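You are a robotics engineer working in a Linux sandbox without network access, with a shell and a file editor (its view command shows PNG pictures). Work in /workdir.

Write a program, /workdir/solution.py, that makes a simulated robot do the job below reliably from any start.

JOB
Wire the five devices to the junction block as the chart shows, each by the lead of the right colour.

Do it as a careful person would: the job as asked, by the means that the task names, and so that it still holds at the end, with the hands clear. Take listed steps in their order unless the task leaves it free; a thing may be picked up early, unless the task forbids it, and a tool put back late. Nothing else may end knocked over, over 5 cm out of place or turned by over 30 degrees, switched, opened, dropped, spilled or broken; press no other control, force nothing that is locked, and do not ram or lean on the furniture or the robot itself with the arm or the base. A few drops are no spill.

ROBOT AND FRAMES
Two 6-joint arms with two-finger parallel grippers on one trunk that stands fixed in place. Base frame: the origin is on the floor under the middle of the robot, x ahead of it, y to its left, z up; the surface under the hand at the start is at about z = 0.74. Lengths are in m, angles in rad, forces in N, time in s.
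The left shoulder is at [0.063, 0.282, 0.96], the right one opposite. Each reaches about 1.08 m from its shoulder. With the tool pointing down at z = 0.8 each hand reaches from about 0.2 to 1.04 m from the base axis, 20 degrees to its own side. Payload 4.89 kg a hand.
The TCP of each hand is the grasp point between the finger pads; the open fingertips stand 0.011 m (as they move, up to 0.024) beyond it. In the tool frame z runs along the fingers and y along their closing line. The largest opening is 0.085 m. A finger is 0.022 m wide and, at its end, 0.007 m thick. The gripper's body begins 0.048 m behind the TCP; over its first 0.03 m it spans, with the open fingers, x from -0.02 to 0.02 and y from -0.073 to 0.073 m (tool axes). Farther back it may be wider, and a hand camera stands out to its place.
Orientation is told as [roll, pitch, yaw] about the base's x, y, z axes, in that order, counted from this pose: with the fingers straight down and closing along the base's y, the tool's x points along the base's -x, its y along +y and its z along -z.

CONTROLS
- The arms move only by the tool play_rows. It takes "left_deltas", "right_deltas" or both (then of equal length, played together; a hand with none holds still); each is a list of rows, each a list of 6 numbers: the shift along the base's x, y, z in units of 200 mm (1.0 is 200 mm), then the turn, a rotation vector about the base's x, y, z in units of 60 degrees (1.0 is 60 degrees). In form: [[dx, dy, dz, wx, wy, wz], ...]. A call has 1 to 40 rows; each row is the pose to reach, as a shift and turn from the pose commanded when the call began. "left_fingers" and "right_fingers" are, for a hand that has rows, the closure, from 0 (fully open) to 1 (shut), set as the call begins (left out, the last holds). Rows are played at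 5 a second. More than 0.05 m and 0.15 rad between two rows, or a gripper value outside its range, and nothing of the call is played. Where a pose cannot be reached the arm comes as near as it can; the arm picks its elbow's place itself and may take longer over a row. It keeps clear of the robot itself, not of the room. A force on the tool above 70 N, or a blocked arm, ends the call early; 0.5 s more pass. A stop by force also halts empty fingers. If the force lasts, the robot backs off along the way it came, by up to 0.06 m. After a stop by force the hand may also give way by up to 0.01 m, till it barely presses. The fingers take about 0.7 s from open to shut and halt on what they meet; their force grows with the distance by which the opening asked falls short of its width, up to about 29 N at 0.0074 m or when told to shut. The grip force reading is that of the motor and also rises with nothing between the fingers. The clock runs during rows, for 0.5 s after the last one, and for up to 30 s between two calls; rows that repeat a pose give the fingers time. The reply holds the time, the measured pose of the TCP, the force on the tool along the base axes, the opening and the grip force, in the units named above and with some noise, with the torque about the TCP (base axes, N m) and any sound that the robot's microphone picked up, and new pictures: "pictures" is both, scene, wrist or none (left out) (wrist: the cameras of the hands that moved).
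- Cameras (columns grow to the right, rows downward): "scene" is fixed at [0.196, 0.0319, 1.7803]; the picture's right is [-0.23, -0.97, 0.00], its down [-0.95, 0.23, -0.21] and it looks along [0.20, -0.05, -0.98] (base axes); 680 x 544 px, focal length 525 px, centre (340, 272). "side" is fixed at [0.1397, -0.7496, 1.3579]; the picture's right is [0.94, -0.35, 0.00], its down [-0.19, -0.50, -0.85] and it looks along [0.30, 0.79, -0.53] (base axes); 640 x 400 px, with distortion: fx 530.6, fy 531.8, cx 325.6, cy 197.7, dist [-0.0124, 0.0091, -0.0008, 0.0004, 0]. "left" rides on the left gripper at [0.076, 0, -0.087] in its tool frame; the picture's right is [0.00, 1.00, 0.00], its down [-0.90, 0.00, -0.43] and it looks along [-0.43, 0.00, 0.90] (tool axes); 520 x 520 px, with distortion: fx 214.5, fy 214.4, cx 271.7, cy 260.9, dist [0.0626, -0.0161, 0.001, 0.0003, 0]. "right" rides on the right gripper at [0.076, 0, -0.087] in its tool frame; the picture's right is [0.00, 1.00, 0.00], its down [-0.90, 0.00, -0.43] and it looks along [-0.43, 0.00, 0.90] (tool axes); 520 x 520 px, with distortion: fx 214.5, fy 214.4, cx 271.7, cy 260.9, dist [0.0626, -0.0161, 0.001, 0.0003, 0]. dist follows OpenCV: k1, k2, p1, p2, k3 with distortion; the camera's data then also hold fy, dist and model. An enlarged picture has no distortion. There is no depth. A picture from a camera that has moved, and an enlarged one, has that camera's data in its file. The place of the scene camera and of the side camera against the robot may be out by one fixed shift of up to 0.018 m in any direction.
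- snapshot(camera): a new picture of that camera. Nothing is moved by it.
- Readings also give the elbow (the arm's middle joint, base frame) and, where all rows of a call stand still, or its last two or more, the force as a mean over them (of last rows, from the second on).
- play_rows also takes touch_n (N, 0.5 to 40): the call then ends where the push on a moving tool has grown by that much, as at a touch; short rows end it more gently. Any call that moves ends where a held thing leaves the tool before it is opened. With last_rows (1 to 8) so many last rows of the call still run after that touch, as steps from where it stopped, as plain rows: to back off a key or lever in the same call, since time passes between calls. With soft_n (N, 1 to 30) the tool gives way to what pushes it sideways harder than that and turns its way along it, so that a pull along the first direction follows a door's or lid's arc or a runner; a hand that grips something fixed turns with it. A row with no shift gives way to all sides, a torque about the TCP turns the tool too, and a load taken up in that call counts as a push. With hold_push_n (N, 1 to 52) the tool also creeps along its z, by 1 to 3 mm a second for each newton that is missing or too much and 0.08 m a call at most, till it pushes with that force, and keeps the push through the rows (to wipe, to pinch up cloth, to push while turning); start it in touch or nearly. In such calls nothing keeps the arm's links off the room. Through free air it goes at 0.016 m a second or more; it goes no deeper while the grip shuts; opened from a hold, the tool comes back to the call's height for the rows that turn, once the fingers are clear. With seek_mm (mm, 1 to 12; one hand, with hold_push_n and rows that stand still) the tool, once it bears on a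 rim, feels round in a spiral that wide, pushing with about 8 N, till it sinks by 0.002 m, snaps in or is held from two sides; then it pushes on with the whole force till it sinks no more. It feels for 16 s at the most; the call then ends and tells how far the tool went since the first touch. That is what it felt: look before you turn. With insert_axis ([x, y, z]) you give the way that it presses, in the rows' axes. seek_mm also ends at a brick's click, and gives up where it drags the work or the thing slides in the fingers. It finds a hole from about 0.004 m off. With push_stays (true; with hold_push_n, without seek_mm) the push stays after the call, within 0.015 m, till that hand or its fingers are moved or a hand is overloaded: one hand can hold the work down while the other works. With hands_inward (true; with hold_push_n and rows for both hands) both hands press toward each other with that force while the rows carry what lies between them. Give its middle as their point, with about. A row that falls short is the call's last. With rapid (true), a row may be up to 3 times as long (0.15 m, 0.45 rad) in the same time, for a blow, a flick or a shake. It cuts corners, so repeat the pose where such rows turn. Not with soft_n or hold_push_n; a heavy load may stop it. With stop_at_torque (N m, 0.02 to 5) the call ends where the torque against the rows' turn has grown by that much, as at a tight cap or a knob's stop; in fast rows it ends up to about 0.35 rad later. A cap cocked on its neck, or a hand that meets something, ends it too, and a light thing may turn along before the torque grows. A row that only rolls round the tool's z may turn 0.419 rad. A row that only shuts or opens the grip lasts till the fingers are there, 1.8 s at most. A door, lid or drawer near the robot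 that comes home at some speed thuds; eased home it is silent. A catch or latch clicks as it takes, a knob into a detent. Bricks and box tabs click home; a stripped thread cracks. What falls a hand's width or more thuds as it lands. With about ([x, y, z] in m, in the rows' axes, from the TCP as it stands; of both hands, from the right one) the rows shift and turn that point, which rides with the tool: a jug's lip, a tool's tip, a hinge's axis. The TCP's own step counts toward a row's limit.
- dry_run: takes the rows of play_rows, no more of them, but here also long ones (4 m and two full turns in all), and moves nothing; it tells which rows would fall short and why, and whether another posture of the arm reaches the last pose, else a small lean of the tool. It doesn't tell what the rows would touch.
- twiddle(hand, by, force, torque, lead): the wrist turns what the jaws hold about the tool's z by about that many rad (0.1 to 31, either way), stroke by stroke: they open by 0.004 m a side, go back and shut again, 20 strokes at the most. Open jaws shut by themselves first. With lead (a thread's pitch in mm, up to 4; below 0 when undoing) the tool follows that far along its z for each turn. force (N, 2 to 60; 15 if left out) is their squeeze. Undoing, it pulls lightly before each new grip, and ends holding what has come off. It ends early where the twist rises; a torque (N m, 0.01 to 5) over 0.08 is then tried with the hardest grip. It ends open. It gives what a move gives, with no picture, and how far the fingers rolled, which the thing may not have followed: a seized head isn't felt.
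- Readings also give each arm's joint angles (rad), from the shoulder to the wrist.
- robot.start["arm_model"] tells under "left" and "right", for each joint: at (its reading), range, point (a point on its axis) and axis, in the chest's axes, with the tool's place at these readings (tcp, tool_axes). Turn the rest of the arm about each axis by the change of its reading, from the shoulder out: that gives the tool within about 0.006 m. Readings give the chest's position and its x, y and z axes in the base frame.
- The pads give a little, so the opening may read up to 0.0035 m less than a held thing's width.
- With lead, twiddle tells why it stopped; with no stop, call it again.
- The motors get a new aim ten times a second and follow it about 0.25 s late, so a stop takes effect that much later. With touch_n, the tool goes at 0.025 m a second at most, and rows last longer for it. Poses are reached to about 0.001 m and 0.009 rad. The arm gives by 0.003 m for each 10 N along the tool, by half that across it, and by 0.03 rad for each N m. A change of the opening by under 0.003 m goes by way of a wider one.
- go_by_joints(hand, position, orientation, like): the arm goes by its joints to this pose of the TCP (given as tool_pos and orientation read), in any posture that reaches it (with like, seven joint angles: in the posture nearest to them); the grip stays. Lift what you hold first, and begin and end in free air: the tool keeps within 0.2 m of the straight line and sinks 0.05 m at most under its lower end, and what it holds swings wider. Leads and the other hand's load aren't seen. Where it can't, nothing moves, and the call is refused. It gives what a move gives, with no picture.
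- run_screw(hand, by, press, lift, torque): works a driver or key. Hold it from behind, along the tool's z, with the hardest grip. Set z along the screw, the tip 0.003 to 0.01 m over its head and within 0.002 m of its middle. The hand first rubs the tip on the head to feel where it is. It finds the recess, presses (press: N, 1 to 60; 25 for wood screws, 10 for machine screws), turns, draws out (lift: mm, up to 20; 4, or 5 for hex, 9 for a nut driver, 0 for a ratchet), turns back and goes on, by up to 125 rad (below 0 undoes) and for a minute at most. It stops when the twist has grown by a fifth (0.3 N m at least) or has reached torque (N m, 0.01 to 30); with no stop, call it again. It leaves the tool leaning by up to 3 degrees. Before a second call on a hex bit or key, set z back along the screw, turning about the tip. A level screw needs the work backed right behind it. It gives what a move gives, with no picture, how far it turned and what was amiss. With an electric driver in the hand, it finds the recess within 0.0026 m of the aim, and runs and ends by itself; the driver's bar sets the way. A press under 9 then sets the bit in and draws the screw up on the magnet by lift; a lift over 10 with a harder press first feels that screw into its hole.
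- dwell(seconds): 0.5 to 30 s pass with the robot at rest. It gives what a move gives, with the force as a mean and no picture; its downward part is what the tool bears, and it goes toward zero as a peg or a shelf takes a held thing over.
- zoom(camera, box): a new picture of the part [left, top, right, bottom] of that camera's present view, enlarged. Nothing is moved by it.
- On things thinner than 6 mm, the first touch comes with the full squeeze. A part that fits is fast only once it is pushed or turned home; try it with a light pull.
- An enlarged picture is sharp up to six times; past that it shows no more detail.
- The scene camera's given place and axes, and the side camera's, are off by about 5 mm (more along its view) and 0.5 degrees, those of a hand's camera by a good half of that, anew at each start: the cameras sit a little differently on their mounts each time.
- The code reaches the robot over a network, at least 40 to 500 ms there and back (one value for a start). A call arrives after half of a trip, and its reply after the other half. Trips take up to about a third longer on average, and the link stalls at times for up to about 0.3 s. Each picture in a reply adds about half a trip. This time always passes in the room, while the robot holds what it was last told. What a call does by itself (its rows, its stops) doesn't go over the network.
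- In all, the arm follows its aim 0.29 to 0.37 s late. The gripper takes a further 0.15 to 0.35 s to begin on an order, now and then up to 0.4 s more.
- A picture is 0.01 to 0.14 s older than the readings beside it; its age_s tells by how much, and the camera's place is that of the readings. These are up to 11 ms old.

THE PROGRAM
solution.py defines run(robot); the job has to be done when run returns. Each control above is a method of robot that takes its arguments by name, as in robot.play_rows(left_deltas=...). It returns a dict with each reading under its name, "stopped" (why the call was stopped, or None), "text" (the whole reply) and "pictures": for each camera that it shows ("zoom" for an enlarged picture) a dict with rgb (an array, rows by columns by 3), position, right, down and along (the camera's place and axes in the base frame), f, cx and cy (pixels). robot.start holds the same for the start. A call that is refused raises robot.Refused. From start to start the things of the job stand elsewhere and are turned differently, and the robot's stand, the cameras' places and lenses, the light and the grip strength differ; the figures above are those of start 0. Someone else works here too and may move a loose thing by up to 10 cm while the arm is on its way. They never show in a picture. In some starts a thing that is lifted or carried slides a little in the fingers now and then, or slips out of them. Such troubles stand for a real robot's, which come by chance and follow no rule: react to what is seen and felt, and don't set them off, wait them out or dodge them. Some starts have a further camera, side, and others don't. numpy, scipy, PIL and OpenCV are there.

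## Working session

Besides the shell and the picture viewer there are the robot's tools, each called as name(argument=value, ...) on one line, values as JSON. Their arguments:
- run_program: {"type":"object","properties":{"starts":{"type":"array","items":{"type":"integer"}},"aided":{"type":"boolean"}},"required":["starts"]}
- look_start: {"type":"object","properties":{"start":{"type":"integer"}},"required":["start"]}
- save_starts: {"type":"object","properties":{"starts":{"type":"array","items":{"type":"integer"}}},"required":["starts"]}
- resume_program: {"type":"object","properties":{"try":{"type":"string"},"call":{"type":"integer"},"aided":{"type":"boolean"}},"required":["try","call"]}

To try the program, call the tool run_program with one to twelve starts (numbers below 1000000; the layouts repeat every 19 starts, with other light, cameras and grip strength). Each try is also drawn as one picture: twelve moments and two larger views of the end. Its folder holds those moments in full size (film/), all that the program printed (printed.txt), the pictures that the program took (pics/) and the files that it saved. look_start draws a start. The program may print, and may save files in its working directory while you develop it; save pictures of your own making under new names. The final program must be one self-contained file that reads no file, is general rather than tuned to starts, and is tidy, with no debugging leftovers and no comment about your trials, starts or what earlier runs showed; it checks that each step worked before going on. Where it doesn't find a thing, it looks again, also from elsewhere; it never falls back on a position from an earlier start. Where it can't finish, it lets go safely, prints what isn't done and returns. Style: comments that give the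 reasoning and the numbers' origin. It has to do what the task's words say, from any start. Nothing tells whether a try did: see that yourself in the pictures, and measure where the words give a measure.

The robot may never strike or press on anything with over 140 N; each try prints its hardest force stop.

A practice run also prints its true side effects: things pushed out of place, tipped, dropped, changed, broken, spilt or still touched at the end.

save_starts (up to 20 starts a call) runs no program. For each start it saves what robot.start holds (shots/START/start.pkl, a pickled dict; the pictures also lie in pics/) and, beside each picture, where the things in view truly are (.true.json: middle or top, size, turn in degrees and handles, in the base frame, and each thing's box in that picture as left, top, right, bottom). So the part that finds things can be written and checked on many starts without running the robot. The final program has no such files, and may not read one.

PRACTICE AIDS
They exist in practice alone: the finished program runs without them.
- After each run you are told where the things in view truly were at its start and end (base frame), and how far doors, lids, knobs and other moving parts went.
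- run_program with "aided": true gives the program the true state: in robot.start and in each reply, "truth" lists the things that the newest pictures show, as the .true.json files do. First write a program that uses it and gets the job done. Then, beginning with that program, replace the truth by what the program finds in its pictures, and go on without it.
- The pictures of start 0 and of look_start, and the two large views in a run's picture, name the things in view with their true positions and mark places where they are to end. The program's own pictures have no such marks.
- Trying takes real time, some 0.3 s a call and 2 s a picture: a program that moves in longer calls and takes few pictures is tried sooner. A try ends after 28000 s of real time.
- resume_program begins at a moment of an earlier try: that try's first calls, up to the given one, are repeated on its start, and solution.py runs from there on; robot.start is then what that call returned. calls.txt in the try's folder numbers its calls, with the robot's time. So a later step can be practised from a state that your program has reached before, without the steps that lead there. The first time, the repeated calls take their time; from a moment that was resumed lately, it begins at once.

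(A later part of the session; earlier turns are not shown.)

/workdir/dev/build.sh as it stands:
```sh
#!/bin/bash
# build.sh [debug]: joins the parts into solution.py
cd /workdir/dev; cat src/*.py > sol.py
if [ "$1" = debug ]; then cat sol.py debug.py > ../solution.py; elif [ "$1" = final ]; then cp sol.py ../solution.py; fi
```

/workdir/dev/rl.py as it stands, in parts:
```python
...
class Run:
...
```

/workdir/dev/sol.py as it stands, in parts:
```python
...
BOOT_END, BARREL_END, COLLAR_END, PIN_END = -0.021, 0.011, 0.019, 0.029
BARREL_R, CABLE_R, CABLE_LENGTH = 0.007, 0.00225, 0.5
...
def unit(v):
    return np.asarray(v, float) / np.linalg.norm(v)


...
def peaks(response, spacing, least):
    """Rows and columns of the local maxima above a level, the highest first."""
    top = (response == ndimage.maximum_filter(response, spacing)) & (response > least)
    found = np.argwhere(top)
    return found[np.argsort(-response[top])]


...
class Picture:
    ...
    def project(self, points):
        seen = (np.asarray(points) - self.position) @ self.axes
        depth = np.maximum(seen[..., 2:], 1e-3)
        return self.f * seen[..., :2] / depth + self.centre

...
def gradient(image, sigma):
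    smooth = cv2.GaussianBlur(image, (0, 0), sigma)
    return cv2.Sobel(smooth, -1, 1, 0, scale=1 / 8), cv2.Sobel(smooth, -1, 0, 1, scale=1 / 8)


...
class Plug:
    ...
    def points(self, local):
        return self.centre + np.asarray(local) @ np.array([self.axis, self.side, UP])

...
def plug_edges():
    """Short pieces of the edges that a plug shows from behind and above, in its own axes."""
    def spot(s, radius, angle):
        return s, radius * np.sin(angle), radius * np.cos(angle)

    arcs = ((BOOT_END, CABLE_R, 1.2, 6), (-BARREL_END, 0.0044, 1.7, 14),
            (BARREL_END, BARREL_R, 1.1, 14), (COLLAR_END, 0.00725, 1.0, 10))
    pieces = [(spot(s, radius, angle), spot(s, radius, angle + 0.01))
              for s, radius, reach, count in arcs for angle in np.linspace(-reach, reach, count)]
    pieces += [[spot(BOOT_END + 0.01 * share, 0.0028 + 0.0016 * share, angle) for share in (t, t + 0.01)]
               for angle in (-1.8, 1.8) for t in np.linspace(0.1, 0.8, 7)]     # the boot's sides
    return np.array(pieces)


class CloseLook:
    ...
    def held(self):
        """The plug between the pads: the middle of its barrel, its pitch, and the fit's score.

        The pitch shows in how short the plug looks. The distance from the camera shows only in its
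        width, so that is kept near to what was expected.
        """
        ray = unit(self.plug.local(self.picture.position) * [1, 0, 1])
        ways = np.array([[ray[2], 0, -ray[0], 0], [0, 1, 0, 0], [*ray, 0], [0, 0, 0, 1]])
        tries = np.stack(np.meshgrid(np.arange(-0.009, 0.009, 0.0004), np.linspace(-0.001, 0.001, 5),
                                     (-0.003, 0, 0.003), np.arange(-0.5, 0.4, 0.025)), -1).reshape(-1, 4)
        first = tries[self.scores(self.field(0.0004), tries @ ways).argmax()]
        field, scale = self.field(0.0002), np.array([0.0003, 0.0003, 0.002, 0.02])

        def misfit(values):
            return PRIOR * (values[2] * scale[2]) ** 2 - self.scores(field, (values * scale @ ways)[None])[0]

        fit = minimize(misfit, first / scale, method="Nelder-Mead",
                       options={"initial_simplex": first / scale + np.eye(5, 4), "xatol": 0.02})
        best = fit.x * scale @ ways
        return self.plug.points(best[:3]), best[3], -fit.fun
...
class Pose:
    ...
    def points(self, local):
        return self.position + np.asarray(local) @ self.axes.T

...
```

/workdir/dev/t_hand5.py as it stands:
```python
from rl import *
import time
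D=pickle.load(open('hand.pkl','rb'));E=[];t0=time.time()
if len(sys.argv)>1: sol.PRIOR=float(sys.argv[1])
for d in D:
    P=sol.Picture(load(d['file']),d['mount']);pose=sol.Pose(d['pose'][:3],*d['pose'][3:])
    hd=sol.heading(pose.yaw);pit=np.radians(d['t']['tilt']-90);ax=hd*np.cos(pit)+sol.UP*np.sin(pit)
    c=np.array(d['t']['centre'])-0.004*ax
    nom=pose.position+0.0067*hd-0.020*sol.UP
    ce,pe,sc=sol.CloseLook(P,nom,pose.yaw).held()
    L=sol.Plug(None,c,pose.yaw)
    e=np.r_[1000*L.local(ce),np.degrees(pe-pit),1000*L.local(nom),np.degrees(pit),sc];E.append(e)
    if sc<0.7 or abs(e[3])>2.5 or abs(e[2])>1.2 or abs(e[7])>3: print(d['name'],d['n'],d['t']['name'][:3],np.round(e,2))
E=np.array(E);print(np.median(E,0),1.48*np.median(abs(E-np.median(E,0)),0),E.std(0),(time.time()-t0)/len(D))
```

```bash
cd /workdir/dev; cat > t_half2.py <<'E'
from rl import *
for name in sys.argv[1:]:
    R=Run(name);S={}
    for n,nm,kw,r in R.log:
        if r.get('heard') and 'snap' not in str(r['heard']): print(name,n,r['heard'],end='; ')
        for t in r.get('truth',[]) if nm=='zoom' else []:
            if 'plug' in t['name'] and t['centre'][2]>0.765 and kw['box'][2]-kw['box'][0]==280:
                k=np.linalg.norm(R.row.sockets-t['centre'],axis=1).argmin()
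                S.setdefault((t['name'][:3],int(k)),[]).append((n,int(round(1000*t['centre'][0]))))
    print()
    for k,v in S.items(): print(k,[b for a,b in zip([(0,0)]+v,v) if a[1]!=b[1]])
E
python t_half2.py 013_start6 013_start2 013_start0 013_start1 011_start6
```

```text
013_start6 245 pop; 
('yel', 0) [(61, 644)]
('yel', 4) [(80, 644), (250, 641)]
('whi', 12) [(100, 644)]
('whi', 8) [(119, 645), (250, 644)]
('blu', 7) [(177, 645)]
('blu', 1) [(196, 645), (250, 640)]
('red', 2) [(215, 644)]
('red', 9) [(235, 643), (250, 642)]
('gre', 5) [(305, 645)]
('gre', 11) [(382, 642), (416, 639), (450, 645)]
013_start2 225 thud; 013_start2 302 pop; 
('yel', 0) [(61, 545)]
('yel', 4) [(80, 544)]
('blu', 7) [(139, 545)]
('blu', 1) [(158, 545)]
('gre', 5) [(196, 545)]
('gre', 11) [(215, 545)]
('red', 2) [(234, 545), (249, 542)]
('red', 9) [(327, 545), (374, 544)]
('whi', 12) [(429, 545)]
013_start0 318 pop; 013_start0 355 pop; 
('blu', 7) [(62, 595), (363, 594)]
('blu', 1) [(81, 595), (323, 594)]
('whi', 12) [(141, 595)]
('whi', 8) [(160, 595)]
('gre', 5) [(180, 595)]
('red', 2) [(265, 594)]
('red', 9) [(284, 595), (323, 594)]
('gre', 11) [(343, 594)]
('yel', 0) [(363, 595)]
('yel', 4) [(397, 595)]
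013_start1 290 pop; 
('whi', 12) [(73, 545)]
('whi', 8) [(92, 545)]
('gre', 5) [(112, 545)]
('gre', 11) [(131, 545)]
('blu', 7) [(172, 545)]
('blu', 1) [(191, 545)]
('red', 2) [(230, 545)]
('red', 9) [(249, 545)]
('yel', 0) [(298, 545)]
('yel', 4) [(317, 544)]

('yel', 0) [(52, 645)]
('yel', 4) [(70, 645), (82, 642)]
('blu', 7) [(101, 645)]
('red', 2) [(119, 644)]
('whi', 12) [(161, 645)]
('whi', 8) [(179, 645)]
('gre', 5) [(198, 645)]
('gre', 11) [(216, 645)]
```

```bash
cd /workdir/dev; cat > src/35_close.py <<'E'

# ------------------------------------------------------------------ a plug from close behind

def plug_edges():
    """Short pieces of the edges that a plug shows from behind and above, in its own axes."""
    def spot(s, radius, angle):
        return s, radius * np.sin(angle), radius * np.cos(angle)

    arcs = ((BOOT_END, CABLE_R, 1.2, 12), (-BARREL_END, 0.0044, 1.7, 14),
            (BARREL_END, BARREL_R, 1.1, 12), (COLLAR_END, 0.00725, 1.0, 7))
    pieces = [(spot(s, radius, angle), spot(s, radius, angle + 0.01))
              for s, radius, reach, count in arcs for angle in np.linspace(-reach, reach, count)]
    pieces += [[spot(BOOT_END + 0.01 * share, 0.0028 + 0.0016 * share, angle) for share in (t, t + 0.01)]
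               for angle in (-1.8, 1.8) for t in np.linspace(0.1, 0.8, 6)]     # the boot's sides
    return np.array(pieces)


def fit_plug(picture, plug, ways, ranges, stiffness=0.0):
    """Move a plug till its edges lie on the picture's; as with the rings, their direction counts.

    Each of the ways is a shift (along, aside, up) and a pitch (pin up), to be tried over its range;
    stiffness holds it back. The result is the best such move and its score, 1 at the most.
    """
    res = np.linalg.norm(plug.centre - picture.position) / picture.f
    s, t, up = np.moveaxis(plug_edges(), -1, 0)

    def edge_field(blur):
        gx, gy = gradient(np.log(picture.rgb + 12), max(0.7, blur / res))
        doubled = ((gx + 1j * gy) ** 2).sum(-1)
        return doubled / (np.abs(doubled) + (0.08 * res / blur) ** 2)

    def scores(field, amounts):
        moves = amounts @ ways
        cos, sin = np.cos(moves[:, 3, None, None]), np.sin(moves[:, 3, None, None])
        local = np.stack([s * cos - up * sin, t + 0 * cos, s * sin + up * cos], -1)
        pixels = picture.project(plug.points(local + moves[:, None, None, :3]))
        runs = (pixels[:, :, 1] - pixels[:, :, 0]) @ [1, 1j]
        seen = ndimage.map_coordinates(field, np.moveaxis(pixels[:, :, 0], -1, 0)[::-1], order=1)
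        return -(seen * np.conj(runs) / runs).real.mean(1) - (stiffness * amounts ** 2).sum(1)

    tries = np.stack(np.meshgrid(*ranges, indexing="ij"), -1)
    rough = scores(edge_field(0.0004), tries.reshape(-1, len(ways))).reshape(tries.shape[:-1])
    field, step = edge_field(0.0002), np.array([values[1] - values[0] for values in ranges])
    fits = [minimize(lambda x: -scores(field, x[None] * step)[0], first, method="Nelder-Mead",
                     options={"initial_simplex": first + 0.7 * np.eye(len(ways) + 1, len(ways)), "xatol": 0.03})
            for first in tries[tuple(peaks(rough, 3, -1)[:4].T)] / step]
    best = min(fits, key=lambda fit: fit.fun)
    return best.x * step @ ways, -best.fun


def held_plug(picture, centre, yaw):
    """The plug between the pads, expected at centre: its true middle, its pitch, and the score.

    The pitch shows in how short the plug looks. Its distance from the camera shows only in its
    width, so that is kept near to what was expected.
    """
    plug = Plug(None, centre, yaw)
    ray = unit(plug.local(picture.position) * [1, 0, 1])
    ways = np.array([[ray[2], 0, -ray[0], 0], [0, 1, 0, 0], [*ray, 0], [0, 0, 0, 1]])
    ranges = (np.arange(-0.009, 0.009, 0.0004), np.arange(-0.002, 0.0021, 0.0005), (-0.002, 0.002),
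              np.arange(-0.5, 0.4, 0.03))
    move, score = fit_plug(picture, plug, ways, ranges, np.array([0, 0, PRIOR, 0.2]))
    return plug.points(move[:3]), move[3], score


def seated_plug(picture, seat, yaw):
    """How far the plug in a socket stands out from its seat; None if there is no plug."""
    ranges = np.arange(-0.009, 0.003, 0.0004), np.arange(-0.003, 0.003, 0.0004)
    move, score = fit_plug(picture, Plug(None, seat, yaw), np.eye(4)[:2], ranges)
    print("      seated", move[:2], round(score, 2))
    return -move[0] if score > 0.35 else None
PRIOR=2000
E
./build.sh; sed -i 's/sol.CloseLook(P,nom,pose.yaw).held()/sol.held_plug(P,nom,pose.yaw)/; s/if sc<0.7 or abs(e\[3\])>2.5 or abs(e\[2\])>1.2 or abs(e\[7\])>3:/if sc<0.6 or abs(e[3])>2.5 or abs(e[2])>2 or abs(e[7])>3:/' t_hand5.py; (python t_hand5.py 2000 > /tmp/a.txt & python t_hand5.py 8000 > /tmp/b.txt; wait); cat /tmp/a.txt; tail -22 /tmp/b.txt
```

```text
013_start0 353 yel [  2.93  -0.63   3.57 -27.58   1.23   0.1   -0.23   1.     0.3 ]
013_start1 102 gre [ 1.16  2.07 -0.52 -0.66  2.34 -0.08  0.01  3.    0.72]
013_start1 307 yel [ 1.21  2.25 -0.73 -0.43  0.67  0.25 -0.21 -3.    0.84]
013_start1 311 yel [ 2.33  1.45 -0.28 -0.19  1.29  0.5   0.29 -3.    0.91]
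013_start3 308 gre [ 1.05 -0.48  1.15  0.32  0.4   0.08  0.65 -5.    0.73]
013_start3 312 gre [-0.39 -0.29  1.02 -0.53 -0.61  0.32  0.92 -4.    0.77]
013_start3 384 red [ 0.84 -0.68  0.1   0.3   0.81 -0.11 -0.55 -5.    0.81]
013_start3 388 red [ 1.86 -0.32  0.51  0.18  1.38  0.    0.35 -5.    0.88]
013_start6 147 gre [ -8.98   3.91   5.5   -2.05 -10.12   2.27   2.8    0.     0.35]
013_start6 151 gre [ -8.33   3.76   6.45   1.68 -10.31   2.02   2.54   2.     0.36]
013_start6 334 gre [ 1.53  0.38  0.42  0.6   0.47  0.02 -2.45  5.    0.77]
013_start6 338 gre [ 1.97 -0.09  0.54  1.24  1.68 -0.3  -1.75  5.    0.85]
013_start6 353 gre [-0.01 -0.58  1.5  -0.86 -0.31 -0.36 -2.59 -7.    0.71]
013_start6 357 gre [ 0.14 -0.03  0.7   0.07 -0.44  0.3  -3.16 -8.    0.76]
013_start6 372 gre [ 0.66 -0.45  0.96  0.48  0.48 -0.24 -1.75 -5.    0.78]
013_start6 376 gre [ 2.7  -0.28 -0.15  0.96  1.08 -0.25 -2.05 -5.    0.78]
013_start6 406 gre [  0.25   0.06   0.97   0.38   0.52  -0.1   -4.49 -10.     0.65]
013_start6 410 gre [ 3.61 -0.57 -0.37  1.53  1.35  0.58 -4.93 -9.    0.66]
013_start8 109 gre [-1.64 -1.77  1.52 -4.29 -1.41 -0.76  2.93 -1.    0.5 ]
013_start8 113 gre [-0.03 -0.58  1.17  1.14 -0.62 -0.64  3.45 -5.    0.67]
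013_start8 128 gre [  5.93  -0.52  -1.63   0.73   1.96  -0.03  -6.9  -22.     0.53]
013_start8 132 gre [  0.58  -0.    -1.28  -0.97   1.04  -0.52  -7.83 -21.     0.51]
013_start8 259 gre [  4.46  -0.38  -1.99   0.5    1.67   0.04  -6.46 -23.     0.5 ]
013_start8 263 gre [  1.33   0.59  -1.1    0.57   1.01   0.4   -6.2  -22.     0.57]
[ 0.5389  0.1031  0.0828 -0.0517  0.4663  0.0371  0.5698  1.      0.8346] [1.2129 0.8385 0.9125 0.5448 1.1431 0.3686 0.888  0.     0.0502] [1.6171 0.9244 1.1045 2.3471 1.7165 0.4194 1.6675 4.1447 0.1036] 1.8739773305257161
013_start3 308 gre [ 0.93 -0.48  1.21  0.27  0.4   0.08  0.65 -5.    0.72]
013_start3 312 gre [-0.43 -0.29  1.05 -0.51 -0.61  0.32  0.92 -4.    0.77]
013_start3 369 red [ 6.55 -1.06 -2.54  2.61  8.4  -0.3  -1.54 -2.    0.77]
013_start3 384 red [ 1.01 -0.68 -0.01  0.35  0.81 -0.11 -0.55 -5.    0.81]
013_start3 388 red [ 1.67 -0.32  0.62  0.09  1.38  0.    0.35 -5.    0.88]
013_start6 147 gre [ -8.78   3.92   5.39  -1.99 -10.12   2.27   2.8    0.     0.34]
013_start6 151 gre [ -8.28   3.75   6.41   1.66 -10.31   2.02   2.54   2.     0.36]
013_start6 334 gre [ 1.86  0.39  0.24  0.79  0.47  0.02 -2.45  5.    0.77]
013_start6 338 gre [ 2.69 -0.09  0.19  1.46  1.68 -0.3  -1.75  5.    0.85]
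013_start6 353 gre [ 0.92 -0.6   1.01 -0.65 -0.31 -0.36 -2.59 -7.    0.7 ]
013_start6 357 gre [ 0.96 -0.04  0.29  0.3  -0.44  0.3  -3.16 -8.    0.76]
013_start6 372 gre [ 1.39 -0.47  0.55  0.7   0.48 -0.24 -1.75 -5.    0.78]
013_start6 376 gre [ 2.54 -0.29 -0.06  0.91  1.08 -0.25 -2.05 -5.    0.77]
013_start6 406 gre [  2.03  -0.01   0.04   0.77   0.52  -0.1   -4.49 -10.     0.63]
013_start6 410 gre [ 3.9  -0.58 -0.51  1.61  1.35  0.58 -4.93 -9.    0.65]
013_start8 109 gre [-2.06 -1.79  1.78 -4.41 -1.41 -0.76  2.93 -1.    0.5 ]
013_start8 113 gre [-1.19 -0.6   1.86  0.8  -0.62 -0.64  3.45 -5.    0.67]
013_start8 128 gre [  5.82  -0.52  -1.55   0.69   1.96  -0.03  -6.9  -22.     0.53]
013_start8 132 gre [  2.78   0.1   -2.96  -1.88   1.04  -0.52  -7.83 -21.     0.49]
013_start8 259 gre [  4.44  -0.38  -1.96   0.48   1.67   0.04  -6.46 -23.     0.5 ]
013_start8 263 gre [  2.84   0.64  -1.89   0.89   1.01   0.4   -6.2  -22.     0.56]
[ 0.3871  0.1049  0.2376 -0.1224  0.4663  0.0371  0.5698  1.      0.8324] [0.9683 0.8434 0.7815 0.5643 1.1431 0.3686 0.888  0.     0.0512] [1.6562 0.9274 1.0646 2.3524 1.7165 0.4194 1.6675 4.1447 0.1043] 1.8434279696146647
```

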